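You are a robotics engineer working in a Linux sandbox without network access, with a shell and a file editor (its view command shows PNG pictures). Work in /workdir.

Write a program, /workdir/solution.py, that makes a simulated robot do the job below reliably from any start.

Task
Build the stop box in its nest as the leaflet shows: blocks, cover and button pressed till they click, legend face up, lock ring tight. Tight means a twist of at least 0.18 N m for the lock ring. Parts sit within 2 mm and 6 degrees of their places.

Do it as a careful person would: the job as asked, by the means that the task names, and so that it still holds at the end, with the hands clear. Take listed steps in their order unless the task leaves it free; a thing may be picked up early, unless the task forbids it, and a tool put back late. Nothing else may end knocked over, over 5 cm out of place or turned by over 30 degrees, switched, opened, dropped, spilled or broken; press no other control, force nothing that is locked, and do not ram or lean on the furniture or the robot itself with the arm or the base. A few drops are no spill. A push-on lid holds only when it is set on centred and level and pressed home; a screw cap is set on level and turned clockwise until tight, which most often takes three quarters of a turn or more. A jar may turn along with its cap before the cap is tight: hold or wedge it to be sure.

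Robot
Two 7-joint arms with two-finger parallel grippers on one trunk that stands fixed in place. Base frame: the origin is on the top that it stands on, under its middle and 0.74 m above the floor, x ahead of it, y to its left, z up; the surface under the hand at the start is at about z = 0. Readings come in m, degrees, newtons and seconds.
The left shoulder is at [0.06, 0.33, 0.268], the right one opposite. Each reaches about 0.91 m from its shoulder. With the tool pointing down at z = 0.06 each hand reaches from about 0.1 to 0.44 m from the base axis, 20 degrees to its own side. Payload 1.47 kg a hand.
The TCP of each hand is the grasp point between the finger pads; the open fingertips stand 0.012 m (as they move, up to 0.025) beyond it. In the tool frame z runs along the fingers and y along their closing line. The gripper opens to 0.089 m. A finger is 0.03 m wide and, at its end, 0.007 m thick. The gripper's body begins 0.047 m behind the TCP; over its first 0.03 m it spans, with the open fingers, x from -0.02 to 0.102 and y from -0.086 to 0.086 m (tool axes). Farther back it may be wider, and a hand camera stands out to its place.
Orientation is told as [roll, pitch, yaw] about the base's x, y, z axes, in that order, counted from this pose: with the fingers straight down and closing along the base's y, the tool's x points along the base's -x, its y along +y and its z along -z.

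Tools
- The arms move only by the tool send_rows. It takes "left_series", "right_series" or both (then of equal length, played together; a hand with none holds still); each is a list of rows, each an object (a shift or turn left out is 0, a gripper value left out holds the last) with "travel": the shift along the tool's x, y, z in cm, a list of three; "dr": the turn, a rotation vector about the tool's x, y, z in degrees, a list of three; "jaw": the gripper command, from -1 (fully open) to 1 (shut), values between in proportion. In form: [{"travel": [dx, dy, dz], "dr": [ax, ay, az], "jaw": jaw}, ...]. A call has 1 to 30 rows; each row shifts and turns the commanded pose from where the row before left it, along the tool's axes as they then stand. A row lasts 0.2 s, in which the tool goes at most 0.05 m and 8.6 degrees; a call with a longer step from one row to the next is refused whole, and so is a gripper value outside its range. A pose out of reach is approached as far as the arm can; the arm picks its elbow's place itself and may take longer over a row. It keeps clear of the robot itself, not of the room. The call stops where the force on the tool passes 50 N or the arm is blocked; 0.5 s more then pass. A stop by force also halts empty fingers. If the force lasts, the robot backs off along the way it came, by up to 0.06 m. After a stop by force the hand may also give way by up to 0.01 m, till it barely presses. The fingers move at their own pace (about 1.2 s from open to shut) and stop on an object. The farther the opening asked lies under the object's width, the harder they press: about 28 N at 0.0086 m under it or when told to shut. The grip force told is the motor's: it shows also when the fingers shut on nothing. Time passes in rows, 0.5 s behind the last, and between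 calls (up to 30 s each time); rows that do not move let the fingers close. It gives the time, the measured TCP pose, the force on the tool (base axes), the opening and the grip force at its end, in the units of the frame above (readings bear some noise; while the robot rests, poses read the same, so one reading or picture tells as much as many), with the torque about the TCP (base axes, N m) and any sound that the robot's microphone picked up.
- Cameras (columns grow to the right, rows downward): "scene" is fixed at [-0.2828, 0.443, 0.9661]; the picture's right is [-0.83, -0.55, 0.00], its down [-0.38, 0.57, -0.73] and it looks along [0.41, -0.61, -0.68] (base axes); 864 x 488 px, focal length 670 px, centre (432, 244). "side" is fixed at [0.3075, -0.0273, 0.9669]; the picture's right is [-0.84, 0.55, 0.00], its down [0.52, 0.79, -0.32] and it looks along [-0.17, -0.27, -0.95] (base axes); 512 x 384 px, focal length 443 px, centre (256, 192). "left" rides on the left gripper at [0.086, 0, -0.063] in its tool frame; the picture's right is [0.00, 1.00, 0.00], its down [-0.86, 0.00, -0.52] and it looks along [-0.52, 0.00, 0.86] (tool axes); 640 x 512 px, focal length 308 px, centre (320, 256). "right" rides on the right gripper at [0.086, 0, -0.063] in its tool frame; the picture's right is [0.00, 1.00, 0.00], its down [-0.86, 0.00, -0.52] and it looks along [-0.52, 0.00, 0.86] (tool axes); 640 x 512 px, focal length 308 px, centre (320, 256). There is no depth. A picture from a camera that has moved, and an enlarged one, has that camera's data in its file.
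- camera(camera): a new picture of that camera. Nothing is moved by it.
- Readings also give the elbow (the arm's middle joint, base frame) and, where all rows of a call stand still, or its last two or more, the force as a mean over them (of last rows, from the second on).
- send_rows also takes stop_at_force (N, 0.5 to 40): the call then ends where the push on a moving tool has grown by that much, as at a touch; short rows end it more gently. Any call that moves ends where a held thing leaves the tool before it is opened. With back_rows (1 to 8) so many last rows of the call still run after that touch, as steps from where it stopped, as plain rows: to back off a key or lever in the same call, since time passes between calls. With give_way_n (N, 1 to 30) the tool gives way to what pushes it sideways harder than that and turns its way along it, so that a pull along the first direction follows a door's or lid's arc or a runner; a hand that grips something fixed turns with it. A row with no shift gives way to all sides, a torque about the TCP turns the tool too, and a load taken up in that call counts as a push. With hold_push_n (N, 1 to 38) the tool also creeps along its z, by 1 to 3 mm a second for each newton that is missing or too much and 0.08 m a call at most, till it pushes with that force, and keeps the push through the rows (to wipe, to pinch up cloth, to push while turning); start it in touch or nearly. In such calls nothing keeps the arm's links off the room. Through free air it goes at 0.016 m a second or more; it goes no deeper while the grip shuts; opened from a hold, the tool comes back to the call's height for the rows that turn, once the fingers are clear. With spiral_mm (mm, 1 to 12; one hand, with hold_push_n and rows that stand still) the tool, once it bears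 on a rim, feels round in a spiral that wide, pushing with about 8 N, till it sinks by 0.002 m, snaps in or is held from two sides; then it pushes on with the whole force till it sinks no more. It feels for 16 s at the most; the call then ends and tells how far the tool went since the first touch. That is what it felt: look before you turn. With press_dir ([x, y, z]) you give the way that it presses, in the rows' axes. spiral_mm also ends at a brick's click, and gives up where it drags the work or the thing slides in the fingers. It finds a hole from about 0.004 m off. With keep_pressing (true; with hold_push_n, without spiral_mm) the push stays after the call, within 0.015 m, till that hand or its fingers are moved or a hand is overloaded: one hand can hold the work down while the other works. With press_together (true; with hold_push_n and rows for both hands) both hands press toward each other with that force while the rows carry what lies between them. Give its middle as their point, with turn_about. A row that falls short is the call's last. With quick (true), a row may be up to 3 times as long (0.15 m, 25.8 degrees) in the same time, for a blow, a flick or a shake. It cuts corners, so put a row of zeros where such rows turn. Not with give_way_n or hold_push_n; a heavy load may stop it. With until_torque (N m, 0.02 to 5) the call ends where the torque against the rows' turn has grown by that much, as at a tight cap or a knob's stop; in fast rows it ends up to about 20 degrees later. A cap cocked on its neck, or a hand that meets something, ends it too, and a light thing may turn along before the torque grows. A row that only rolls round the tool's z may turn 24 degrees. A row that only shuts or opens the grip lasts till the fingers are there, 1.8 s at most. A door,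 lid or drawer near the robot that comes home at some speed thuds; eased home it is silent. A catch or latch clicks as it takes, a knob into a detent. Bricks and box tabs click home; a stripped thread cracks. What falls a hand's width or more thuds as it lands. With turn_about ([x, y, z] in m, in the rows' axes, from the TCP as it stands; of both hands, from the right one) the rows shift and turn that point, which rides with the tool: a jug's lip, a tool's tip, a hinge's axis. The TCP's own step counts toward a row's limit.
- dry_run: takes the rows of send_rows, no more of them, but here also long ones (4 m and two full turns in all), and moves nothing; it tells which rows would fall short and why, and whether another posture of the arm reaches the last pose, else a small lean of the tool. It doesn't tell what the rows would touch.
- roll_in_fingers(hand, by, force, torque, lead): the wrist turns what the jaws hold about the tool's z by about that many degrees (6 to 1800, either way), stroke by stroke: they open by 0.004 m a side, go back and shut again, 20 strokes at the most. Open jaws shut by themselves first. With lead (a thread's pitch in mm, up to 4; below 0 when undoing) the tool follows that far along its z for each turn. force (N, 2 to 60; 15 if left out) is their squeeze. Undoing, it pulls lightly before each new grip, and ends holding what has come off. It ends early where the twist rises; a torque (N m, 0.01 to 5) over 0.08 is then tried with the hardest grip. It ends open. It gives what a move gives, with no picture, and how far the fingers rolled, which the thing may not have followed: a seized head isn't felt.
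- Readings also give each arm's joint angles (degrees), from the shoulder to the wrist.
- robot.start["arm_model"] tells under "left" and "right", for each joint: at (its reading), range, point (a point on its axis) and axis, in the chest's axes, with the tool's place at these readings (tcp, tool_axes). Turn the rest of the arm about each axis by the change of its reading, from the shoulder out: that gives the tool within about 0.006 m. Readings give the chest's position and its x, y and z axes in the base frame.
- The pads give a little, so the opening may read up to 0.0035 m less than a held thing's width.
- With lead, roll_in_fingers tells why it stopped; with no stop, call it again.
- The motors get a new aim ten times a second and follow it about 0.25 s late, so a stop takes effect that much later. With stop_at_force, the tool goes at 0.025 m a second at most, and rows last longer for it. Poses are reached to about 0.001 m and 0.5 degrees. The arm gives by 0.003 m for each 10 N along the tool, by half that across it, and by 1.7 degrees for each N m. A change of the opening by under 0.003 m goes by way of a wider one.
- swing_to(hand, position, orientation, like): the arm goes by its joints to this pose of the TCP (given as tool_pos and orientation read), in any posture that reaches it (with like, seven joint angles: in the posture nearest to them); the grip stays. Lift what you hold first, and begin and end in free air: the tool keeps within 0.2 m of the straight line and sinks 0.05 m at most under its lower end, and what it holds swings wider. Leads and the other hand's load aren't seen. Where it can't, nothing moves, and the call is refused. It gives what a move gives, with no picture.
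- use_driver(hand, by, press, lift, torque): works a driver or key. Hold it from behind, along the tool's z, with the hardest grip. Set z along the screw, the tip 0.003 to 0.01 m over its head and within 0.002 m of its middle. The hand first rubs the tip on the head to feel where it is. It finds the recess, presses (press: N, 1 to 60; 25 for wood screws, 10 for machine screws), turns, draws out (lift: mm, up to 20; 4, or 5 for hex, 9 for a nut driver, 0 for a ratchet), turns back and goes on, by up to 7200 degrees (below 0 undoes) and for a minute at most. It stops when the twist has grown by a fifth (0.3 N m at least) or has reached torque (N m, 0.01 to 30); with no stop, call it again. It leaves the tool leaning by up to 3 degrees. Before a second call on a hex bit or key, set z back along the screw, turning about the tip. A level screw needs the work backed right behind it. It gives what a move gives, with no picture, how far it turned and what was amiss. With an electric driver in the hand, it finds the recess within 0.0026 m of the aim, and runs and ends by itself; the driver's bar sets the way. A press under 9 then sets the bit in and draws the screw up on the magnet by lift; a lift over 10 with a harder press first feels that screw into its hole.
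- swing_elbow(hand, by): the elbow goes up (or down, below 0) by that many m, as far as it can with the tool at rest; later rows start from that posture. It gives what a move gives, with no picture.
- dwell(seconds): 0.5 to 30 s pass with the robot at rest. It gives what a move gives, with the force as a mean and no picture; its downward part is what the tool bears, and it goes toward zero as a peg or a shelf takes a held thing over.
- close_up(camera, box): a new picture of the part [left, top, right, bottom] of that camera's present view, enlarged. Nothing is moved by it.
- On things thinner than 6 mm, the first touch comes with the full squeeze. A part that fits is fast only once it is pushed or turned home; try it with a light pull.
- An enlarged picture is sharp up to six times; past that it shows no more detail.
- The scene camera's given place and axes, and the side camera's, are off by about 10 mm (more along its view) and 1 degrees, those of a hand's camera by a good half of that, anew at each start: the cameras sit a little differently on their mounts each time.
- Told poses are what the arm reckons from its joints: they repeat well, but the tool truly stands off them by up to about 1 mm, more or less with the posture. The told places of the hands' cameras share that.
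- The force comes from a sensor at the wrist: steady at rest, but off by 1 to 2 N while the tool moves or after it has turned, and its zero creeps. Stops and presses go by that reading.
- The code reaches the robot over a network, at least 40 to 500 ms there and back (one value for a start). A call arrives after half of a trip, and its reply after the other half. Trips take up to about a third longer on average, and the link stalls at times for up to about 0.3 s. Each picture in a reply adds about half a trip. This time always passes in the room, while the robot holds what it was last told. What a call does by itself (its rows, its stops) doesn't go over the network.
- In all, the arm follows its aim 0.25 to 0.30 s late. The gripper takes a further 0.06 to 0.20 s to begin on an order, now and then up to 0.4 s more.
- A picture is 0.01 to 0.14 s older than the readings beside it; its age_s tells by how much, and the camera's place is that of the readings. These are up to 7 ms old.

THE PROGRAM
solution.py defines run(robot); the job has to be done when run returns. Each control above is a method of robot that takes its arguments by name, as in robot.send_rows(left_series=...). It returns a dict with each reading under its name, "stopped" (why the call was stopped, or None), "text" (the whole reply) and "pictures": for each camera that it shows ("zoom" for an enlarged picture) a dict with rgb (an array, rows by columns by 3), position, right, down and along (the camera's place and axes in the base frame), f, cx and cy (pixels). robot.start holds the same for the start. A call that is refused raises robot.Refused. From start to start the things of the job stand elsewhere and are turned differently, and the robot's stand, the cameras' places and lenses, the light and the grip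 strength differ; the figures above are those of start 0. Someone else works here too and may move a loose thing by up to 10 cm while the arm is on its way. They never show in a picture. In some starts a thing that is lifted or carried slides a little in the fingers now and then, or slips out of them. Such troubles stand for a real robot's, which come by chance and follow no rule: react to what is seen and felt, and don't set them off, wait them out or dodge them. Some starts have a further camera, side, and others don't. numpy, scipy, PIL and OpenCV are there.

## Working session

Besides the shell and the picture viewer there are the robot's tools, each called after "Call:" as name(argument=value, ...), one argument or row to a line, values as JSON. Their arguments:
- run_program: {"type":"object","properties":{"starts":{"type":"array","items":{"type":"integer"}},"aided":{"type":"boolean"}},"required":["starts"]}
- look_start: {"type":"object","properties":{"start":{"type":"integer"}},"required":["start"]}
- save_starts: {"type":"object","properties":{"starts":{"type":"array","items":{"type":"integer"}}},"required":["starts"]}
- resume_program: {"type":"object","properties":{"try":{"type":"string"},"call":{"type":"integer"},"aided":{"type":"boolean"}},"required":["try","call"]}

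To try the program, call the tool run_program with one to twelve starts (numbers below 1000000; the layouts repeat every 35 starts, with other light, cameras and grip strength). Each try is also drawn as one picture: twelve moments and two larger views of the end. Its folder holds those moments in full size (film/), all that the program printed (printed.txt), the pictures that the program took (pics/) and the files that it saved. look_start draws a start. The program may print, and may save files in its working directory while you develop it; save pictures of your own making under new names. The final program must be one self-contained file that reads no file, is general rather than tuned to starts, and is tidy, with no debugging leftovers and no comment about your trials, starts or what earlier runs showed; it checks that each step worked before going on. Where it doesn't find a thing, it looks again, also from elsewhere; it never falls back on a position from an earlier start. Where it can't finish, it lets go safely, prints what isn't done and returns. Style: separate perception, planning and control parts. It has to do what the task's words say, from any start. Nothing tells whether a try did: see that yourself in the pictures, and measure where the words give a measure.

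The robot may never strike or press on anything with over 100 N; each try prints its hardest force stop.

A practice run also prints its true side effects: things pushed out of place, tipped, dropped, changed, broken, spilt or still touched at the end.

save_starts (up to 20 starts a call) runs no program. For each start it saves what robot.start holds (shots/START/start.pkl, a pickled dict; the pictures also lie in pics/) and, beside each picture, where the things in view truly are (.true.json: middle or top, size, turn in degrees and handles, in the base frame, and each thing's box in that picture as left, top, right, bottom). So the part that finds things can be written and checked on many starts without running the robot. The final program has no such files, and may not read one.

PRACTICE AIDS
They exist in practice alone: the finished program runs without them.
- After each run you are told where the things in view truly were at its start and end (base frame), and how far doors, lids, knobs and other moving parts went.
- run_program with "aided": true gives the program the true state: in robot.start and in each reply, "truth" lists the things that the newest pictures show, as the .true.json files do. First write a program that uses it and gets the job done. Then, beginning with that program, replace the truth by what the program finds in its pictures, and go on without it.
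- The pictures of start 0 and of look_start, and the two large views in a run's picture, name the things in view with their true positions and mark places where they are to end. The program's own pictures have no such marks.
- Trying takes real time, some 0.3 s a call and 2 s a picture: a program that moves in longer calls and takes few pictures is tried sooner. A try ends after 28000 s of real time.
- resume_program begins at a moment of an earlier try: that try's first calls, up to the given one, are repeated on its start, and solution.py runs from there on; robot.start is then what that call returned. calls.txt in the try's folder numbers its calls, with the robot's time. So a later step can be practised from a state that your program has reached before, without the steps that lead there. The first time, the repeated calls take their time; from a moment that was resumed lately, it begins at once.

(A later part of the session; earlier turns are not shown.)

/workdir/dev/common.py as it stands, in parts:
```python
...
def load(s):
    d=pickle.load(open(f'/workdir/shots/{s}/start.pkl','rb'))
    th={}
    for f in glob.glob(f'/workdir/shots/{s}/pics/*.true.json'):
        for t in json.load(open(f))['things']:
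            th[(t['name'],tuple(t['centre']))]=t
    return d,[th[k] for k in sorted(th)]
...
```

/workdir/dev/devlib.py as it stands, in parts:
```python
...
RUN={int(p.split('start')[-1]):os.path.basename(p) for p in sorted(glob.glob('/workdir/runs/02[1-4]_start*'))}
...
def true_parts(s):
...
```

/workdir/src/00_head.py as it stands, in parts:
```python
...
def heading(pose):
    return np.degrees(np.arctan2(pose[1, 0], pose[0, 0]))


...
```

```bash
cd /workdir && cat src/30_find.py src/40_chain.py src/50_arm.py
```

```text
# ======================================================================================
# Perception: finding things by their colour and outline
# ======================================================================================

LEAST_MATCH = 0.52


def overlap(view, kind, pose):
    """How well a thing's silhouette agrees with the patch of its colour, from 0 to 1; None if hidden."""
    middle = moved(pose, kind.solid.middle)
    scale, pixel = view.scale(middle), view.project(middle)
    if not view.inside(pixel):
        return None
    half = int(1.5 * scale * kind.solid.radius) + 5
    corner = pixel.astype(int) - half
    colours = cv2.warpAffine(view.colours, np.c_[np.eye(2), -corner], (2 * half, 2 * half),
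                             flags=cv2.INTER_NEAREST, borderValue=HIDDEN)
    shape = view.silhouette(kind.solid, pose, corner, colours.shape)
    seen, own = shape & (colours != HIDDEN), np.any([colours == colour for colour in kind.colours], axis=0)
    if seen.sum() < 0.7 * shape.sum():
        return None
    return (own & seen).sum() / (seen | own & grown(shape, 2 + 0.25 * half)).sum()


def match(views, kind, pose):
    """The mean overlap in the views that show the place. Of several views two must; one may disagree."""
    overlaps = sorted(share for share in (overlap(view, kind, pose) for view in views) if share is not None)
    overlaps = overlaps[len(overlaps) > 2:]
    return sum(overlaps) / max(len(overlaps), min(len(views), 2))


def patches(view, kind):
    """The middles of the patches of a kind's colour that have a fitting size and lie on the table."""
    count, patch, boxes, middles = cv2.connectedComponentsWithStats(np.isin(view.colours, kind.colours).view(np.uint8))
    for index in np.flatnonzero(boxes[1:, 4] > 25) + 1:
        across = 2 * kind.solid.radius * view.scale(view.on_level(middles[index], 10))
        if 0.3 < boxes[index, 2:4].max() / across < 1.5:
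            left, top, width, height = boxes[index, :4]
            window = np.s_[max(top - 8, 0):top + height + 8, max(left - 8, 0):left + width + 8]
            own = patch[window] == index
            if np.mean(np.isin(view.colours[window][grown(own, 7) & ~grown(own, 3)], (TABLE, SHADE))) > 0.3:
                yield middles[index]


def settle(views, kind, pose):
    """Turns and shifts a thing on the table to where it matches the views best."""
    def altered(x, y, angle):
        middle = moved(pose, kind.solid.middle)
        return shift(*middle + (x, y, 0)) @ turn(z=angle) @ shift(*-middle) @ pose

    period = kind.period if lean(pose) < 1 or lean(pose) > 179 else 360
    best, pose = max(((match(views, kind, altered(0, 0, angle)), altered(0, 0, angle))
                      for angle in np.arange(0, period or 1, 15)), key=lambda pair: pair[0])
    for step in (4, 2, 1):
        steps = step * np.diag([1, 1, 3])[:3 if period else 2]
        for _ in range(6):
            score, nearby = max(((match(views, kind, altered(*move)), altered(*move)) for move in (*steps, *-steps)),
                                key=lambda pair: pair[0])
            if score <= best:
                break
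            best, pose = score, nearby
    return best, pose


def fit_on_table(views, kind, pose, reaches):
    """Shifts and turns a thing on the table till its edges fit; tells the share of them that were met."""
    middle = moved(pose, kind.solid.middle)

    def placed(values):
        return shift(*middle + (*values[:2], 0)) @ turn(z=values[2]) @ shift(*-middle) @ pose

    sights = [Sight(view, kind.solid, lambda values, back=inverse(view.pose): back @ placed(values), kind.channels)
              for view in views]
    values, shares = fit_edges(sights, (4, 4, 12 if kind.period else 0.01), reaches)
    return max(shares), placed(values)


def candidates(views, kind):
    """Each place where a thing of this kind may lie, with its match."""
    for rest in kind.rests:
        tried, middle = [], moved(rest, kind.solid.middle)
        for view in views:
            for pixel in patches(view, kind):
                place = view.on_level(pixel, middle[2])
                pose = shift(*place - middle) @ rest
                if all(np.linalg.norm(place - other) > 12 for other in tried) and match(views, kind, pose) > 0.15:
                    tried.append(place)
                    score, pose = settle(views, kind, pose)
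                    if score > LEAST_MATCH:
                        yield score, Thing(kind, pose)


def find_things(views, wanted, known=()):
    """The best matches for a list of kinds, each at a place of its own, away from the known things."""
    def together(first, second):
        return np.linalg.norm((first.middle - second.middle)[:2]) < 22

    places = []
    for score, thing in sorted((pair for kind in dict.fromkeys(wanted) for pair in candidates(views, kind)),
                               key=lambda pair: -pair[0]):
        if not any(together(thing, other) for other in known):
            place = next((place for place in places if any(together(thing, other) for _, other in place.values())), {})
            if not place:
                places.append(place)
            thing.score = score
            place.setdefault(thing.kind, (score, thing))
    scores = np.array([[place.get(kind, [0])[0] for place in places] for kind in wanted])
    return [places[column][wanted[row]][1] for row, column in zip(*linear_sum_assignment(-scores ** 2))
            if scores[row, column]]


def calibrate(camera, nest, near, far):
    """Finds how the camera sits on the hand, from views of the nest with the hand turned both ways.

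    Returns the pose of the nest, with x toward the slot of the base, and the share of edges met.
    """
    def mount(values):
        return CAMERA_MOUNT @ motion(values[:6])

    def plate(values):
        return nest @ shift(*values[6:8]) @ turn(z=values[8])

    def base(values):
        return plate(values) @ shift(*values[9:11]) @ turn(z=values[11])

    def sights(views, solid, place, channels, **options):
        return [Sight(view, solid, lambda values, tool=view.tool: inverse(tool @ mount(values)) @ place(values),
                      channels, **options) for view in views]

    spread, values = (5, 5, 8, 0.5, 0.5, 0.5, 15, 15, 5, 0.5, 0.5, 0.5), None
    outlines = sights(near, NEST, plate, HUE) + sights(far, NEST, plate, HUE, slack=2.0)
    for reach in (15, 12, 10, 8, 6, 4, 3, 2, 1.2, 1, 0.7, 0.5, 0.5):
        rims = sights(near, RIM, base, BRIGHTNESS) if reach < 1.5 else []
        values, shares = fit_edges(outlines + rims, spread, [reach], values)
        camera.mount = mount(values)

    def slot_edges(pose):
        seen = [(view, view.edges(SLOT, pose)) for view in near]
        return sum(np.minimum(edge_strengths(view, edges, np.arange(-2, 2.1, 0.5), BRIGHTNESS).max(1), 15).sum()
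                   for view, edges in seen if len(edges.points))

    side = max((turn(z=angle) for angle in (0, 90, 180, 270)), key=lambda side: slot_edges(base(values) @ side))
    camera.debug = values, sorted(slot_edges(base(values) @ turn(z=a)) for a in (0, 90, 180, 270))
    return plate(values) @ side, np.mean(shares[:len(near)])



# ======================================================================================
# Planning: postures of an arm
# ======================================================================================

class Chain:
    """The seven joints of an arm."""

    def __init__(self, model, chest):
        self.rest = np.array(model["at"])
        self.limits = np.array(model["range"]) + (3, -3)
        self.points = moved(chest, np.multiply(model["point"], 1000))
        self.axes = np.array(model["axis"]) @ chest[:3, :3].T
        self.axes /= np.linalg.norm(self.axes, axis=1, keepdims=True)
        tool = shift(*np.multiply(model["tcp"], 1000))
        tool[:3, :3] = Rotation.from_matrix(np.transpose(model["tool_axes"])).as_matrix()
        self.tool = chest @ tool
        self.foot = self.points[0, :2]

    def forward(self, joints):
        """The tool's pose, and a point on each joint's axis with its direction."""
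        frame, points, axes = np.eye(4), [], []
        for point, axis, angle in zip(self.points, self.axes, joints - self.rest):
            points.append(moved(frame, point))
            axes.append(frame[:3, :3] @ axis)
            step = turn(*axis * angle)
            step[:3, 3] = point - step[:3, :3] @ point
            frame = frame @ step
        return frame @ self.tool, np.array(points), np.array(axes)

    def bearing(self, pose):
        x, y = pose[:2, 3] - self.foot
        return np.degrees(np.arctan2(y, x))

    def posture(self, goal, near=None):
        """The joint angles for a pose, or None. They stay near the given ones, if any.

        Otherwise the elbow is on top; close to the arm's foot it leans away from the trunk, or it would fold too far.
        """
        sense, bearing = np.sign(self.axes[0, 2]), self.bearing(goal)
        aside = sense * np.sign(self.foot[1])
        joints = np.array([sense * bearing, 0, 8 * aside, 140, 0, 45, sense * wrap(bearing - heading(goal))])
        joints = joints if near is None else near
        for _ in range(40):
            tool, points, axes = self.forward(joints)
            miss = np.r_[(goal[:3, 3] - tool[:3, 3]) / 4, tool[:3, :3] @ turn_between(tool, goal)]
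            slopes = np.vstack([np.radians(np.cross(axes, tool[:3, 3] - points)).T / 4, axes.T])
            if near is None:
                wish, weights = np.array([0, 0, 0, 166, 0, 0, 0]), np.diag([0, 0, 1, 20 * (joints[3] > 166), 1, 0, 0])
            else:
                wish, weights = near, np.diag([1, 1, 1, 1 + 10 * (joints[3] > 170), 1, 1, 1])
            step = np.linalg.lstsq(np.vstack([slopes, 0.005 * weights]),
                                   np.r_[miss, 0.005 * weights @ (wish - joints)], rcond=None)[0]
            before = joints
            joints = np.clip(joints + step / max(1, np.abs(step).max() / 20), *self.limits.T)
            if np.abs(joints - before).max() < 0.1:
                break
        return joints if np.linalg.norm(miss) < 0.3 else None


# ======================================================================================
# Control: one arm with its gripper and camera
# ======================================================================================

class Arm:
    """Speaks to the robot for one arm, and keeps track of the pose that it was last told."""

    def __init__(self, robot, side, readings):
        self.robot, self.side, self.readings = robot, side, readings
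        chest = shift(*np.multiply(robot.start["chest position"], 1000))
        chest[:3, :3] = np.transpose(robot.start["chest axes"])
        self.chain = Chain(robot.start["arm_model"][side], chest)
        self.mount = CAMERA_MOUNT
        self.aim = self.pose
        self.drifts = []

    def reading(self, name):
        return self.readings[f"{self.side}_{name}"]

    @property
    def pose(self):
        pose = shift(*np.multiply(self.reading("tool_pos"), 1000))
        pose[:3, :3] = Rotation.from_euler("xyz", self.reading("orientation"), degrees=True).as_matrix()
        return pose @ POINT_DOWN

    @property
    def gap(self):
        return self.reading("finger_gap") * 1000

    @property
    def force(self):
        return np.array(self.reading("contact_force"))

    def call(self, control, **arguments):
        reply = getattr(self.robot, control)(**arguments)
        self.readings.update(reply)
        return reply

    def rows(self, poses, step=40.0, swing=8.0):
        """Rows that lead from the aim through these poses, each within a step and a swing."""
        rows, here = [], self.aim
        for goal in poses:
            count = int(np.ceil(max(distance(here, goal) / step, angle_between(here, goal) / swing, 1e-6)))
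            start = here
            for i in range(count):
                there = blend(start, goal, (i + 1) / count)
                rows.append({"travel": (moved(inverse(here), there[:3, 3]) / 10).tolist(),
                             "dr": turn_between(here, there).tolist()})
                here = there
        return rows

    def send(self, rows, **options):
        return self.call("send_rows", **{f"{self.side}_series": rows}, **options)

    def follow(self, poses, step=40.0, swing=8.0, gap=None, **options):
        """Moves through poses and tells whether the last one was reached."""
        rows = self.rows(poses, step, swing)
        if gap is not None:
            rows[0]["jaw"] = self.jaw(gap)
        for first in range(0, len(rows), 30):
            reply = self.send(rows[first:first + 30], **options)
            if reply["stopped"]:
                break
        reached = not reply["stopped"] and distance(self.pose, poses[-1]) < 2.5 \
            and angle_between(self.pose, poses[-1]) < 2
        self.aim = poses[-1] if reached else self.pose
        return reached

    def swing(self, pose, joints):
        """Goes to a pose by the joints and tells whether it got there."""
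        angles = Rotation.from_matrix((pose @ POINT_DOWN)[:3, :3]).as_euler("xyz", degrees=True)
        try:
            self.call("swing_to", hand=self.side, position=(pose[:3, 3] / 1000).tolist(),
                      orientation=angles.tolist(), like=joints.tolist())
        except self.robot.Refused:
            return False
        return self.arrived(pose)

    def arrived(self, pose):
        there = distance(self.pose, pose) < 2.5 and angle_between(self.pose, pose) < 2
        self.aim = pose if there else self.pose
        return there

    @staticmethod
    def jaw(gap):
        return float(np.clip(1 - 2 * gap / FULL_GAP, -1, 1))

    def set_gap(self, gap):
        self.send([{"jaw": self.jaw(gap)}])

    def look(self, around=None, radius=0.0):
        """A picture from the hand's camera: its whole view, or enlarged round a point."""
        if around is None:
            picture = self.call("camera", camera=self.side)["pictures"][self.side]
        else:
            picture = self.call("close_up", camera=self.side, box=self.frame(around, radius))["pictures"]["zoom"]
        left, _, right = np.linalg.svd(np.column_stack([picture[axis] for axis in ("right", "down", "along")]))
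        camera = shift(*np.multiply(picture["position"], 1000))
        camera[:3, :3] = left @ right
        tool = camera @ inverse(CAMERA_MOUNT)
        self.drifts.append(self.pose[:3, 3] - tool[:3, 3])
        tool[:3, 3] += np.median(self.drifts, axis=0)
        return View(picture, tool, self.gap, self)

    def frame(self, point, radius):
        """The box of the camera's view that holds a ball."""
        told = self.robot.start["pictures"][self.side]
        size = np.array(told["rgb"].shape[1::-1])
        x, y, depth = moved(inverse(self.pose @ self.mount), point)
        depth = max(depth, 30.0)
        half = np.minimum(size / size[1] * told["f"] * radius / depth, size / 2)
        middle = np.clip((told["cx"] + told["f"] * x / depth, told["cy"] + told["f"] * y / depth), half, size - half)
        return [int(round(limit)) for limit in (*(middle - half), *(middle + half))]
```

```bash
cd /workdir && cat dev/devlib.py dev/common.py dev/exp_common.py dev/e11.py dev/f1.py dev/c6.py dev/dims.py dev/k2.py
```

```text
import glob
from common import *
np.set_printoptions(precision=2,suppress=True,linewidth=170)
for _f in sorted(glob.glob('/workdir/src/[0-9]*.py')): exec(compile(open(_f).read(),_f,'exec'))
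def pic_tool(p):
    T=np.eye(4); u,_,vt=np.linalg.svd(np.column_stack([p['right'],p['down'],p['along']])); T[:3,:3]=u@vt; T[:3,3]=np.array(p['position'])*1000
    return T@inverse(CAMERA_MOUNT)
def draw(v,items,flip=True):
    im=np.ascontiguousarray(v.rgb.copy())
    for solid,pose,*scr in items:
        e=v.edges(solid,pose,*scr)
        for u,o in zip(e.pixels,e.outline): cv2.circle(im,tuple(np.round(u*16).astype(int)),14,(255,0,255) if o else (0,255,255),-1,cv2.LINE_AA,4)
    return im[::-1,::-1] if flip else im
class Cam(Camera):
    def __init__(s,m=None): Camera.__init__(s); s.mount=CAMERA_MOUNT if m is None else m
def LV(run,name,cam):
    d=pickle.load(open(f'/workdir/runs/{run}/{name}.pkl','rb')); return View(d,d['tool'],d['gap'],cam)
def things(run): return pickle.load(open(f'/workdir/runs/{run}/things.pkl','rb'))
def vec(T): return np.r_[T[:3,3],turn_between(np.eye(4),T)]
import os
RUN={int(p.split('start')[-1]):os.path.basename(p) for p in sorted(glob.glob('/workdir/runs/02[1-4]_start*'))}
def has(run,n): return os.path.exists(f'/workdir/runs/{run}/{n}.pkl')
def tpose(t): return shift(t['centre'][0]*1000,t['centre'][1]*1000,0)@turn(z=t['yaw'])
BUNDLE=pickle.load(open('/workdir/dev/bundle.pkl','rb'))
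def truecam(s):
    c=Cam(CAMERA_MOUNT@motion(BUNDLE[s][:6])); c.learn_colours([LV(RUN[s],n,c) for n in ('s2','s3','s5')]); return c
def true_parts(s):
    out=[]
    for t in things(RUN[s]):
        n=t['name']
        for key,name,solid in (('red contact','red block',BLOCK),('green contact','green block',BLOCK),('gland','gland',GLAND),('box cover','cover',COVER),('legend','legend',LEGEND),('lock ring','ring',RING),('mushroom','button',BUTTON),('box base','nest',NEST)):
            if key in n:
                T=tpose(t)
                if name=='gland': T=T@shift(-12,0,0)
                if name=='legend': T[2,3]=16
                if name=='cover': T[2,3]=0
                if not any(o[0]==name and distance(o[2],T)<8 for o in out): out.append((name,solid,T))
    return out
PAL=np.array([(150,200,170),(255,0,0),(0,120,0),(255,220,0),(60,60,200),(255,255,255),(30,70,70),(150,100,60),(0,0,0)],np.uint8)
def crop(v,pt,half=45,size=200,labels=True,items=()):
    c=v.project(np.array(pt,float)); o=c-half; k=size/(2*half)
    M=np.array([[k,0,-k*o[0]],[0,k,-k*o[1]]])
    im=cv2.warpAffine(v.rgb,M,(size,size),flags=cv2.INTER_CUBIC)
    for S,T in items:
        for u in v.edges(S,T).pixels: cv2.circle(im,tuple(np.round((u-o)*k*16).astype(int)),12,(255,0,255),-1,cv2.LINE_AA,4)
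    if not labels: return im[::-1,::-1]
    return np.vstack([im[::-1,::-1],cv2.warpAffine(PAL[v.colours],M,(size,size),flags=cv2.INTER_NEAREST)[::-1,::-1]])
def chains():
    d,_=load(0); chest=shift(*np.multiply(d['chest position'],1000)); chest[:3,:3]=np.transpose(d['chest axes'])
    return {side:Chain(d['arm_model'][side],chest) for side in ('right','left')}
import json,glob,pickle,sys,numpy as np,cv2
def load(s):
    d=pickle.load(open(f'/workdir/shots/{s}/start.pkl','rb'))
    th={}
    for f in glob.glob(f'/workdir/shots/{s}/pics/*.true.json'):
        for t in json.load(open(f))['things']:
            th[(t['name'],tuple(t['centre']))]=t
    return d,[th[k] for k in sorted(th)]
def save(name,rgb): cv2.imwrite('/workdir/tmp/'+name,cv2.cvtColor(np.ascontiguousarray(rgb),cv2.COLOR_RGB2BGR))
def montage(ims,cols,size=None):
    if size: ims=[cv2.resize(i,size,interpolation=cv2.INTER_AREA if i.shape[1]>size[0] else cv2.INTER_CUBIC) for i in ims]
    h=max(i.shape[0] for i in ims); w=max(i.shape[1] for i in ims)
    rows=(len(ims)+cols-1)//cols
    M=np.zeros((rows*h,cols*w,3),np.uint8)
    for k,i in enumerate(ims): M[k//cols*h:k//cols*h+i.shape[0],k%cols*w:k%cols*w+i.shape[1]]=i
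    return M
import pickle
np.set_printoptions(precision=2,suppress=True,linewidth=170)
def down(x,y,z,yaw): return shift(x,y,z)@turn(z=yaw)@POINT_DOWN
def keep(v,name):
    pickle.dump(dict(rgb=v.rgb,f=v.focal,cx=v.centre[0]+.5,cy=v.centre[1]+.5,tool=v.tool,gap=v.gap),open(name+'.pkl','wb'))
def log(a,tag):
    r=a.readings; extra=[l for l in r['text'].split('\n') if not any(l.startswith(k) for k in('left_','right_','chest','t:','right joints','left joints'))]
    print(tag,'t',r['t'],a.pose[:3,3],a.reading('orientation'),'err',a.pose[:3,3]-a.aim[:3,3],'F',a.force,'T',a.reading('torque'),'gap %.1f'%a.gap,a.reading('grip_force'),'J',a.reading('joint angles'),extra)
def setup(robot):
    rd=dict(robot.start); a=Arm(robot,'right',rd); l=Arm(robot,'left',rd)
    a.mount=CAMERA_MOUNT@motion([-2.07,2.88,1.41,-.57,-.09,-.12])
    return a,l
def see(a,solid,T0,ch,tag,radius=35,reaches=(3,2,1.2,.7,.4)):
    v=a.look(moved(T0,solid.middle),radius); keep(v,tag)
    f=lambda x:T0@motion([x[0],x[1],0,0,0,x[2]])
    x,sh=fit_edges([Sight(v,solid,lambda x:inverse(v.pose)@f(x),ch)],[3,3,5],reaches)
    print('see',tag,x,sh,'drift',a.drifts[-1]); return f(x)
def inhand(a,solid,G,ch,tag,radius=35):
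    v=a.look(moved(a.pose@G,solid.middle),radius); keep(v,tag)
    c=moved(G,solid.middle); f=lambda x:shift(*c)@motion(x)@shift(*-c)@G
    x,sh=fit_edges([Sight(v,solid,lambda x:inverse(a.mount)@f(x),ch)],[2,1,2,1,3,1],[2,1.2,.7,.4])
    print('inhand',tag,x,sh); return f(x)
B=shift(283.84+.5,-366.21-.5,0)@turn(z=-90.16)
def up(a,z): T=a.aim.copy(); T[2,3]=z; return T
def at(T,z): T=T.copy(); T[2,3]=z; return T
def go(a,T,z=130,**k):
    a.follow([up(a,max(z,a.aim[2,3])),at(T,max(z,T[2,3])),T],**k); log(a,'go')
def resumed(robot):
    if 'pictures' not in robot.start or 'right' not in robot.start['pictures']:
        robot.start['pictures']={**robot.camera(camera='right')['pictures'],**robot.camera(camera='left')['pictures']}
def truth(r):
    for t in r.get('truth',[]):
        if not any(k in t['name'] for k in('leaflet','joint','brake','goggles')): print('   ',t['name'],t['centre'],t['yaw'],t['tilt'],t['foot_top_z'])
def swing(a,T,like=None):
    e=Rotation.from_matrix((T@POINT_DOWN)[:3,:3]).as_euler('xyz',degrees=True)
    k=dict(like=list(like)) if like is not None else {}
    r=a.call('swing_to',hand=a.side,position=(T[:3,3]/1000).tolist(),orientation=e.tolist(),**k); a.aim=T; return r
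def dry(a,poses):
    rows=a.rows(poses,1e9,179)
    return a.robot.dry_run(**{a.side+'_series':rows})
def fly(a,T,z=150,gap=None):
    if a.pose[2,3]<z-3: a.follow([up(a,z)],gap=gap)
    elif gap is not None: a.set_gap(gap)
    H=at(T,max(z,T[2,3])); ok=a.swing(H,a.chain.posture(H)); log(a,'swing %s'%ok); assert ok
    if T[2,3]<z: a.follow([T]); log(a,'down')
def settle(a,T):
    for i in range(3):
        e=T[:3,3]-a.pose[:3,3]
        if np.linalg.norm(e[:2])<.3: break
        aim=a.aim; a.send(a.rows([shift(e[0],e[1],0)@a.aim])); a.aim=aim; log(a,'settle')
def pick(a,solid,T,g,ch,name,gap,radius,hover=60):
    fly(a,shift(z=hover)@T@g,150,gap=gap)
    r=a.call('camera',camera='right')
    for t in r['truth']:
        if name in t['name'] and np.hypot(t['centre'][0]*1000-T[0,3],t['centre'][1]*1000-T[1,3])>3:
            T=T.copy(); T[:2,3]=np.array(t['centre'][:2])*1000; print('moved',T[:3,3]); fly(a,shift(z=hover)@T@g,100)
    T=see(a,solid,T,ch,name,radius)
    a.follow([shift(z=20)@T@g,T@g],step=10); log(a,'at')
    a.set_gap(0); log(a,'shut')
    G=inverse(a.pose)@T
    a.follow([shift(z=50)@a.aim],step=15); log(a,'lift')
    v=a.look(moved(a.pose@G,solid.middle),radius); keep(v,name+'_held')
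    f=lambda x:shift(*x)@G
    x,sh=fit_edges([Sight(v,solid,lambda x:inverse(a.mount)@f(x),ch)],[2,.5,1],[2,1.2,.7,.4]); print('inhand',x,sh)
    return f(x)
def brief(a):
    r=a.call('camera',camera=a.side)
    print('    ',[(t['name'].split()[-1],t['centre'],t['yaw'],t['tilt'],t['foot_top_z']) for t in r['truth'] if any(k in t['name'] for k in('lock','legend','base','box cover','button'))])
def slog(a,tag):
    r=a.readings; extra=[l[:40] for l in r['text'].split('\n') if l.startswith(('heard','stopped'))]
    print(tag,'t',r['t'],a.pose[:3,3],'F',a.force,'T',a.reading('torque'),'gap %.1f'%a.gap,extra)
def br(a,keys=('base','box cover','button')):
    r=a.call('camera',camera=a.side)
    print('        ',[(t['name'].split()[-1],[round(c*1000) for c in t['centre']],t['tilt'],[round(c*1000) for c in t['foot_top_z']]) for t in r['truth'] if any(k in t['name'] for k in keys)])
def tool_at(x,y,z,head,tilt=0): return shift(x,y,z)@turn(z=head)@turn(y=tilt)@turn(z=180)@POINT_DOWN
def sw(a,T):
    q=a.chain.posture(T); ok=q is not None and a.swing(T,q)
    if not ok: print('swing failed',a.side,T[:3,3],q)
    return ok
def run(robot):
    rd=dict(robot.start); a=Arm(robot,'right',rd); l=Arm(robot,'left',rd)
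    things={}
    def note():
        for t in rd.get('truth',[]): things[(t['name'],tuple(t['centre']))]=t
    note()
    for h in (l,a):
        h.follow([up(h,380)])
    keep(l.look(),'left_first'); note()
    j7=l.reading('joint angles')[6]
    sw(l,tool_at(60+300*np.cos(.7),330+300*np.sin(.7),380,40+np.clip(j7,-170,170)))
    keep(l.look(),'left_park'); note()
    keep(l.look(moved(l.pose,(0,0,0)),50),'left_open')
    l.set_gap(0); keep(l.look(moved(l.pose,(0,0,5)),30),'left_shut')
    for k,st in enumerate([(300,-400,380,-10,-12),(340,-520,380,-20,0),(360,-230,380,0,0),(340,60,380,20,0),(200,120,380,70,-19),(250,-150,380,45,-19)]):
        if sw(a,tool_at(*st)): keep(a.look(),'s%d'%k); note()
    base=[t for t in things.values() if 'box base' in t['name']][0]
    x,y=np.array(base['centre'][:2])*1000
    b=a.chain.bearing(shift(x,y,0))
    sw(a,tool_at(x,y,200,-90)); keep(a.look((x,y,25),62),'n4')
    a.set_gap(44); keep(a.look(moved(a.pose,(0,0,5)),35),'right_mid'); a.set_gap(88.7)
    keep(a.look(moved(a.pose,(0,0,0)),50),'right_open')
    a.set_gap(0); keep(a.look(moved(a.pose,(0,0,5)),30),'right_shut'); a.set_gap(88.7)
    for k,h in enumerate((-90,0,90,-180 if b<0 else 180)):
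        if sw(a,tool_at(x,y,140,h)):
            a.follow([at(a.aim,90)]); keep(a.look((x,y,25),62),'n%d'%k); note(); a.follow([at(a.aim,140)])
    pickle.dump(list(things.values()),open('things.pkl','wb'))
from devlib import *
from multiprocessing import Pool
import time
NAMES=('s2','s3','s5','s0','s4','s1')
WANT=[KINDS[n] for n in ('red block','red block','green block','gland','cover','legend','ring','button')]
def one(s):
    t=time.time(); tp=true_parts(s); out=[]
    cam=Cam(); vs=[LV(RUN[s],n,cam) for n in NAMES[:3]]; cam.learn_colours(vs)
    f=find_things(vs,[KINDS['nest']])
    cam.mount=truecam(s).mount; vs=[LV(RUN[s],n,cam) for n in NAMES]
    f+=find_things(vs,WANT,f)
    for name,S,T in tp:
        c=[(distance(x.pose,T),x) for x in f if x.kind.name==name]
        if not c: out.append((name,99,0,0)); continue
        d,x=min(c,key=lambda c:c[0]); out.append((name,d,wrap(heading(x.pose)-heading(T),x.kind.period) if x.kind.period else 0,x.score))
    return s,out,time.time()-t
if __name__=='__main__':
    R=Pool(2).map(one,sorted(RUN)); D={}
    for s,out,t in R:
        for n,d,a,sc in out:
            D.setdefault(n,[]).append((d,abs(a),sc))
            if d>(16 if n=="nest" else 7) or abs(a)>10 or sc<.65: print(s,n,round(d,1),round(a,1),round(sc,2))
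    for n,v in D.items(): v=np.array(v); print(n,np.median(v,0),v.max(0),v.min(0))
    print(np.mean([r[2] for r in R]))
from devlib import *
from multiprocessing import Pool
import time
def one(s):
    t=time.time(); cam=Cam(); T=[p for p in true_parts(s) if p[0]=='nest'][0][2]
    far=[LV(RUN[s],n,cam) for n in ('s2','s3','s5')]
    f=find_things(far,[KINDS['nest']])[0]
    near=[LV(RUN[s],n,cam) for n in ('n0','n2','n4') if has(RUN[s],n)]
    N,sh=calibrate(cam,f.pose,near,far)
    return s,cam.debug[0],vec(inverse(T)@N)[[0,1,5]],sh,cam.debug[1],time.time()-t
if __name__=='__main__':
    R=Pool(2).map(one,sorted(RUN))
    for s,x,d,sh,sl,t in R: print(s,x[:6],x[9:],d,round(sh,2),round(sl[3]/sl[2],1))
    print(np.mean([r[1] for r in R],0),np.mean([r[5] for r in R]))
    pickle.dump({r[0]:r[1] for r in R},open('bundle.pkl','wb'))
from devlib import *
from scipy.spatial import cKDTree
def fit_dims(make,d0,dspread,cases,reaches,verbose=True):
    """cases: dict(x0,spread,update(x),items=[(view,key,place,channels,screens)]); make(dims,key)->Solid"""
    d=np.array(d0,float); xs=[np.array(c['x0'],float) for c in cases]; nd=len(d)
    for reach in reaches:
        cache={}
        def solids(key):
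            if key not in cache:
                S=make(d,key); P=[make(d+.02*np.eye(nd)[i],key).samples for i in range(nd)]
                cache[key]=S,[(cKDTree(p[:,:3]),p) for p in P]
            return cache[key]
        H=np.diag(1/np.array(dspread,float)**2); g=-(d-d0)/np.array(dspread,float)**2; back=[]; allm=[]
        for c,x in zip(cases,xs):
            if 'update' in c: c['update'](x)
            A,B,r=[],[],[]
            for v,key,place,ch,scr in c['items']:
                S,P=solids(key); T=place(x); pose=v.pose@T
                e=c.get('edges',lambda v,S,pose,scr:v.edges(S,pose,scr))(v,S,pose,scr)
                if len(e.points)<8: continue
                sc=v.scale(moved(pose,S.middle)); off,found=find_edges(v,e,reach*sc,ch)
                f=lambda T,p:((v.pixels(moved(T,p))-e.pixels)*e.normals).sum(1)/sc
                m=off/sc; tol=max(reach/3,.1); w=found/np.sqrt(1+(m/tol)**2)/tol*.3
                A.append(np.array([f(place(x+1e-3*u),e.points)/1e-3 for u in np.eye(len(x))]).T*w[:,None])
                D=np.array([f(T,p[t.query(e.points)[1],:3])/.02 for t,p in P]).T; D[np.abs(D)>3]=0
                B.append(D*w[:,None]); r.append(m*w); allm.append(np.where(found,m,9))
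            A,B,r=np.vstack(A),np.vstack(B),np.concatenate(r); W=1/np.array(c['spread'],float)**2
            Ai=np.linalg.inv(A.T@A+np.diag(W)); ga=A.T@r-W*(x-c.get('prior',0)); AB=A.T@B
            H+=B.T@B-AB.T@Ai@AB; g+=B.T@r-AB.T@Ai@ga; back.append((Ai,ga,AB))
        dd=np.linalg.solve(H,g); d+=dd
        for x,(Ai,ga,AB) in zip(xs,back): x+=Ai@(ga-AB@dd)
        m=np.abs(np.concatenate(allm))
        if verbose: print(reach,d,'median miss %.3f within .2: %.2f'%(np.median(m),np.mean(m<.2)))
    if verbose: print('sigma',np.sqrt(np.diag(np.linalg.inv(H))))
    for c,x in zip(cases,xs):
        if 'update' in c: c['update'](x)
    return d,xs
from devlib import *
for s in sorted(RUN):
    cam=truecam(s); H=np.zeros((60,70)); W=np.zeros((60,70)); P={}
    for n in ('s2','s3','s5'):
        v=LV(RUN[s],n,cam); r,g,b=np.moveaxis(np.log(v.smooth+8),2,0); r,b=r-g,b-g
        c,rs,bs=np.histogram2d(r.ravel(),b.ravel(),H.shape,((-.4,.2),(-.45,.25))); H+=ndimage.gaussian_filter(c,1.5)
        top=g+r>np.percentile(g+r,93); W+=ndimage.gaussian_filter(np.histogram2d(r[top],b[top],H.shape,((-.4,.2),(-.45,.25)))[0],1.5)
        for name,S,T in true_parts(s):
            m=cv2.erode(v.silhouette(S,T).astype(np.uint8),np.ones((5,5),np.uint8))>0; m&=v.colours!=HIDDEN
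            P.setdefault(name,[]).append(np.c_[r[m],b[m]])
    pk=lambda A:(lambda i,j:np.array([rs[i]+.005,bs[j]+.005]))(*np.unravel_index(A.argmax(),A.shape))
    w=pk(W); H[rs[:-1]>w[0]-.07]=0; t=pk(H)
    f=lambda c:np.array([c[...,0]+c[...,1],c[...,0]-c[...,1]]).T
    sat=(w-t).sum()
    med={k:np.median(f(np.vstack(p)-w),0)/sat for k,p in P.items()}
    print(s,'white',w,'sat %.2f'%sat,f(t-w)/sat,*[k[:3]+str(med[k].round(1)) for k in('nest','gland','ring','legend','cover','green block','red block')])
```

View /workdir/start0/pics/000_scene.png

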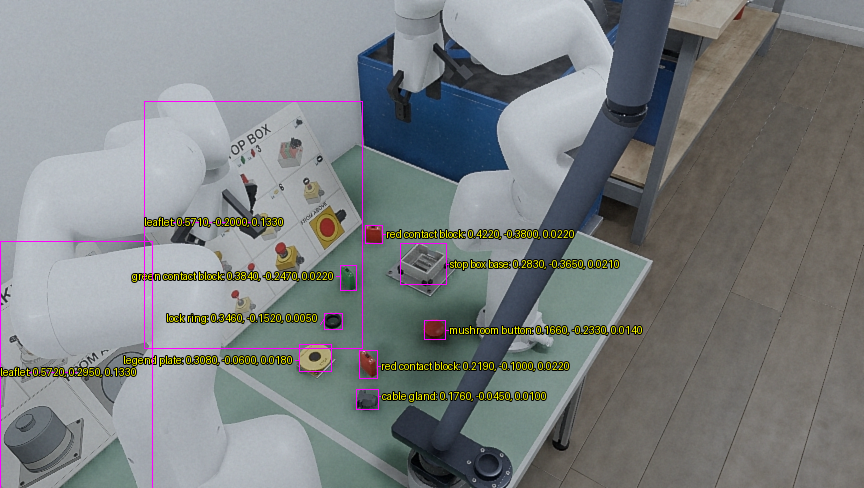

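```bash
cd /workdir/dev && cat lay.py && python3 - <<'E'
from devlib import *
for s in sorted(RUN):
    print(s,' '.join('%s(%d,%d,%d|r%d)'%(n[:3],T[0,3],T[1,3],heading(T),np.hypot(T[0,3]-60,T[1,3]+330)) for n,S,T in true_parts(s)))
d,_=load(0); print(d['arm_model']['right']); print(d.keys())
E
```

```text
from common import *
def corners(t):
    a=np.radians(t['yaw']); R=np.array([[np.cos(a),-np.sin(a)],[np.sin(a),np.cos(a)]]); h=np.array(t['size'][:2])/2
    if 'base' in t['name']: h=np.array([.054,.054])
    if any(n in t['name'] for n in('ring','button','legend','disc')):
        b=np.linspace(0,6.28,24); return t['centre'][:2]+h[0]*np.c_[np.cos(b),np.sin(b)]
    u=np.linspace(-1,1,40); P=np.vstack([np.c_[u,0*u+1],np.c_[u,0*u-1],np.c_[0*u+1,u],np.c_[0*u-1,u]])*h
    return P@R.T+t['centre'][:2]
L=[];LL=[];E=[]
for s in range(35):
    d,th=load(s); th=[t for t in th if 'size' in t]
    leg=[t for t in th if 'legend' in t['name']][0]['centre']
    for i,a in enumerate(th):
        if not any(n in a['name'] for n in ['gland','block','ring','button','box cover','legend']): continue
        E.append((round(a['centre'][1]-leg[1],3),round(a['centre'][0]-leg[0],3),s,a['name']))
        for j,b in enumerate(th):
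            if i==j: continue
            g=np.linalg.norm(corners(a)[:,None]-corners(b)[None],axis=2).min()
            (LL if 'leaf' in b['name'] else L).append((round(g*1000),s,a['name'],b['name']))
print(sorted(L)[:24]);print(sorted(LL)[:12]); print(sorted(E)[:8]); print(sorted(E)[-6:])
save('o.png',montage([load(s)[0]['pictures'][c]['rgb'] for s,c in [(3,'side'),(27,'side'),(14,'side'),(31,'side'),(27,'scene'),(31,'scene')]],3,(640,420)))
0 gla(187,-40,-157|r316) leg(308,-60,-90|r366) cov(198,-572,65|r278) rin(346,-152,32|r336) but(166,-233,140|r143) red(219,-100,74|r279) gre(384,-247,71|r334) red(422,-380,-62|r365) nes(283,-365,-90|r225)
1 gla(403,-206,141|r364) leg(358,-60,-90|r402) cov(512,-597,149|r524) rin(379,-465,45|r346) but(315,-474,-68|r292) red(160,24,80|r367) gre(203,-336,-154|r143) red(288,-219,52|r253) nes(333,-365,-90|r275)
2 gla(345,-232,176|r302) leg(358,-60,-90|r402) cov(197,-491,127|r211) rin(301,-574,-81|r342) but(489,-424,-3|r439) red(473,-76,5|r484) gre(322,-166,168|r309) red(461,-244,-67|r410) nes(333,-365,-90|r275)
3 gla(412,235,-121|r666) leg(308,190,-90|r576) cov(288,-302,-66|r229) rin(315,-3,-58|r414) but(154,-127,129|r223) red(416,-138,-142|r404) gre(190,45,174|r396) red(252,154,-20|r520) nes(283,-115,-90|r309)
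4 gla(464,-306,-82|r405) leg(358,-60,-90|r402) cov(370,-502,132|r354) rin(330,-254,11|r280) but(267,-263,-57|r217) red(212,-321,-14|r152) gre(418,-182,-152|r387) red(224,-199,113|r209) nes(333,-365,-90|r275)
5 gla(147,-169,84|r182) leg(258,-60,-90|r334) cov(287,-208,162|r257) rin(362,-427,-18|r317) but(194,-246,24|r158) red(261,-485,172|r253) gre(230,16,-24|r385) red(324,-117,179|r339) nes(233,-365,-90|r176)
6 gla(309,-468,-141|r285) leg(358,-60,-90|r402) cov(416,-531,177|r408) rin(443,-367,49|r384) but(203,-612,114|r316) red(413,-200,102|r376) gre(187,-250,130|r150) red(255,-280,-97|r201) nes(333,-365,-90|r275)
7 gla(335,-191,-56|r308) leg(358,-60,-90|r402) cov(382,-562,6|r396) rin(414,-201,173|r376) but(231,-373,-145|r176) red(136,-143,18|r201) gre(435,-306,-14|r375) red(325,-274,-52|r270) nes(333,-365,-90|r275)
8 gla(208,-440,-163|r185) leg(358,-60,-90|r402) cov(293,-553,98|r322) rin(491,-159,77|r463) but(399,-472,45|r367) red(199,-244,113|r163) gre(270,-212,106|r240) red(465,-237,-68|r415) nes(333,-365,-90|r275)
9 gla(439,-91,76|r447) leg(358,-60,-90|r402) cov(450,-286,-155|r392) rin(224,-451,-79|r203) but(281,-191,-25|r261) red(314,-292,145|r256) gre(438,-174,-172|r408) red(157,2,58|r345) nes(333,-365,-90|r275)
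10 gla(402,-103,-129|r410) leg(308,190,-90|r576) cov(289,-247,-128|r243) rin(297,-1,176|r405) but(137,-207,74|r145) red(137,-96,-23|r246) gre(416,-178,110|r387) red(179,87,163|r433) nes(283,-115,-90|r309)
11 gla(282,-107,-114|r315) leg(358,-60,-90|r402) cov(359,-233,-4|r314) rin(435,-208,72|r394) but(442,-310,18|r382) red(236,-253,140|r192) gre(193,-485,-104|r204) red(164,-340,5|r104) nes(333,-365,-90|r275)
12 gla(370,-197,-150|r337) leg(358,-60,-90|r402) cov(234,-465,171|r220) rin(128,-477,-71|r161) but(422,-552,-167|r424) red(217,-388,-161|r167) gre(457,-335,81|r397) red(240,-186,-2|r230) nes(333,-365,-90|r275)
13 gla(424,-456,143|r385) leg(358,-60,-90|r402) cov(216,-340,14|r156) rin(322,-581,-43|r362) but(194,-578,-103|r281) red(171,-247,-128|r138) gre(401,-164,54|r379) red(369,-257,50|r317) nes(333,-365,-90|r275)
14 gla(299,202,169|r584) leg(258,140,-90|r510) cov(188,-303,-10|r130) rin(331,-261,-158|r279) but(125,-51,151|r286) red(103,107,16|r439) gre(83,-172,64|r159) red(203,-17,132|r344) nes(233,-165,-90|r239)
15 gla(308,-207,89|r277) leg(308,190,-90|r576) cov(291,-301,25|r232) rin(393,-151,-153|r378) but(225,33,-46|r398) red(204,138,72|r489) gre(373,-57,-167|r415) red(277,271,-37|r638) nes(283,-115,-90|r309)
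16 gla(372,-60,-29|r413) leg(308,190,-90|r576) cov(252,-291,65|r195) rin(341,-206,45|r307) but(62,-200,73|r130) red(385,186,-125|r609) gre(376,-120,-111|r379) red(235,-6,37|r368) nes(283,-115,-90|r309)
17 gla(288,-43,146|r366) leg(358,-60,-90|r402) cov(182,-293,-154|r127) rin(339,-481,67|r317) but(251,-478,-111|r241) red(225,-389,16|r175) gre(369,-243,-170|r321) red(450,24,156|r526) nes(333,-365,-90|r275)
18 gla(193,-296,9|r137) leg(358,-60,-90|r402) cov(335,-228,-144|r293) rin(206,-371,134|r151) but(463,-231,23|r414) red(477,-145,-29|r456) gre(516,23,73|r576) red(197,-240,22|r163) nes(333,-365,-90|r275)
19 gla(351,-231,-28|r307) leg(358,-60,-90|r402) cov(242,-180,-126|r235) rin(466,-446,-140|r422) but(238,-627,-179|r346) red(433,-229,-151|r386) gre(227,-515,122|r249) red(172,-370,-8|r118) nes(333,-365,-90|r275)
20 gla(182,-366,-138|r128) leg(358,-60,-90|r402) cov(292,-483,-103|r277) rin(325,-227,-4|r284) but(453,-465,139|r415) red(233,-324,83|r173) gre(202,-228,-171|r174) red(433,-251,74|r381) nes(333,-365,-90|r275)
21 gla(375,-201,-144|r340) leg(358,-60,-90|r402) cov(281,-231,18|r242) rin(414,-472,12|r381) but(230,-540,77|r270) red(210,-404,29|r167) gre(128,-63,173|r275) red(296,-86,-33|r339) nes(333,-365,-90|r275)
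22 gla(224,-376,-85|r171) leg(358,-60,-90|r402) cov(364,-585,20|r396) rin(412,-376,127|r354) but(380,-483,-59|r354) red(169,-454,-170|r165) gre(337,-184,-103|r313) red(245,-251,170|r201) nes(333,-365,-90|r275)
23 gla(447,-61,-66|r471) leg(358,-60,-90|r402) cov(200,-164,109|r217) rin(239,-477,179|r231) but(365,-246,75|r316) red(381,-468,-107|r349) gre(294,-230,162|r254) red(108,-19,-9|r314) nes(333,-365,-90|r275)
24 gla(318,-231,163|r276) leg(358,-60,-90|r402) cov(407,-513,-76|r392) rin(394,-218,175|r352) but(212,-249,91|r172) red(227,-79,54|r301) gre(169,-112,36|r243) red(380,-134,45|r375) nes(333,-365,-90|r275)
25 gla(468,-146,-174|r448) leg(358,-60,-90|r402) cov(212,-294,-63|r156) rin(200,-566,-22|r274) but(381,-486,-75|r356) red(252,-138,71|r271) gre(408,-313,-106|r348) red(303,-224,77|r265) nes(333,-365,-90|r275)
26 gla(218,-398,-129|r172) leg(358,-60,-90|r402) cov(144,-527,31|r214) rin(431,-455,-128|r391) but(331,-511,143|r325) red(372,-241,-143|r324) gre(198,-28,44|r332) red(223,23,-80|r388) nes(333,-365,-90|r275)
27 gla(340,-133,5|r342) leg(258,140,-90|r510) cov(84,-166,-146|r165) rin(342,-207,-93|r307) but(280,-65,-7|r344) red(342,-63,29|r388) gre(103,5,18|r337) red(-19,169,-12|r505) nes(233,-165,-90|r239)
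28 gla(240,-305,114|r182) leg(358,-60,-90|r402) cov(317,-542,-132|r333) rin(475,-531,-128|r461) but(416,-452,77|r376) red(187,-281,-172|r136) gre(454,-228,75|r406) red(164,-213,-88|r156) nes(333,-365,-90|r275)
29 gla(314,-165,41|r303) leg(358,-60,-90|r402) cov(240,-252,94|r196) rin(303,-556,-167|r331) but(208,-511,-136|r233) red(403,-275,-97|r347) gre(139,-103,110|r240) red(398,-210,171|r358) nes(333,-365,-90|r275)
30 gla(280,-199,-59|r255) leg(258,-60,-90|r334) cov(188,-518,-105|r227) rin(329,-456,-134|r297) but(164,-247,138|r133) red(76,-161,153|r169) gre(404,-89,158|r420) red(218,-149,54|r240) nes(233,-365,-90|r176)
31 gla(180,-11,119|r340) leg(258,140,-90|r510) cov(96,-211,-41|r124) rin(198,-63,64|r300) but(187,-354,144|r129) red(248,213,0|r574) gre(54,136,77|r466) red(275,-89,-29|r322) nes(233,-165,-90|r239)
32 gla(189,-295,-58|r134) leg(358,-60,-90|r402) cov(233,-510,2|r249) rin(266,-153,84|r271) but(342,-254,-108|r292) red(264,-55,-65|r342) gre(351,-120,45|r358) red(437,-392,29|r382) nes(333,-365,-90|r275)
33 gla(469,-434,76|r422) leg(358,-60,-90|r402) cov(373,-515,-145|r363) rin(196,-293,-33|r140) but(378,-276,-73|r322) red(268,-275,135|r215) gre(123,-239,-2|r110) red(320,-123,33|r332) nes(333,-365,-90|r275)
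34 gla(169,-146,-2|r213) leg(358,-60,-90|r402) cov(359,-221,-141|r318) rin(234,-507,79|r248) but(412,-398,-34|r358) red(268,-93,-119|r315) gre(183,-335,94|r123) red(471,-183,-162|r436) nes(333,-365,-90|r275)
{'at': [-50.42, -35.66, 20.01, 129.44, 11.4, 84.57, 145.04], 'range': [[-175.0, 175.0], [-116.0, 118.0], [-175.0, 175.0], [-3.0, 181.0], [-175.0, 175.0], [-95.0, 178.0], [-175.0, 175.0]], 'point': [[0.06, -0.33, 0.0], [0.06, -0.33, 0.0], [-0.0488, -0.1984, 0.2381], [-0.0094, -0.2178, 0.2669], [0.2845, -0.4049, 0.3106], [0.2845, -0.4049, 0.3106], [0.3467, -0.4488, 0.2137]], 'axis': [[0.0, 0.0, 1.0], [0.7707, 0.6372, 0.0], [-0.3714, 0.4493, 0.8125], [0.547, 0.813, -0.1995], [0.8153, -0.5715, -0.0931], [0.5738, 0.819, -0.0027], [-0.0004, -0.003, -1.0]], 'slides': [False, False, False, False, False, False, False], 'tcp': [0.3467, -0.4492, 0.0639], 'tool_axes': [[-1.0, 0.0008, 0.0004], [0.0008, 1.0, -0.003], [-0.0004, -0.003, -1.0]]}
dict_keys(['stopped', 'text', 't', 'left_tool_pos', 'left_orientation', 'left_contact_force', 'left_torque', 'left_finger_gap', 'left_grip_force', 'left_joint angles', 'left_elbow', 'right_tool_pos', 'right_orientation', 'right_contact_force', 'right_torque', 'right_finger_gap', 'right_grip_force', 'right_joint angles', 'right_elbow', 'chest position', 'chest axes', 'pictures', 'arm_model'])
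```

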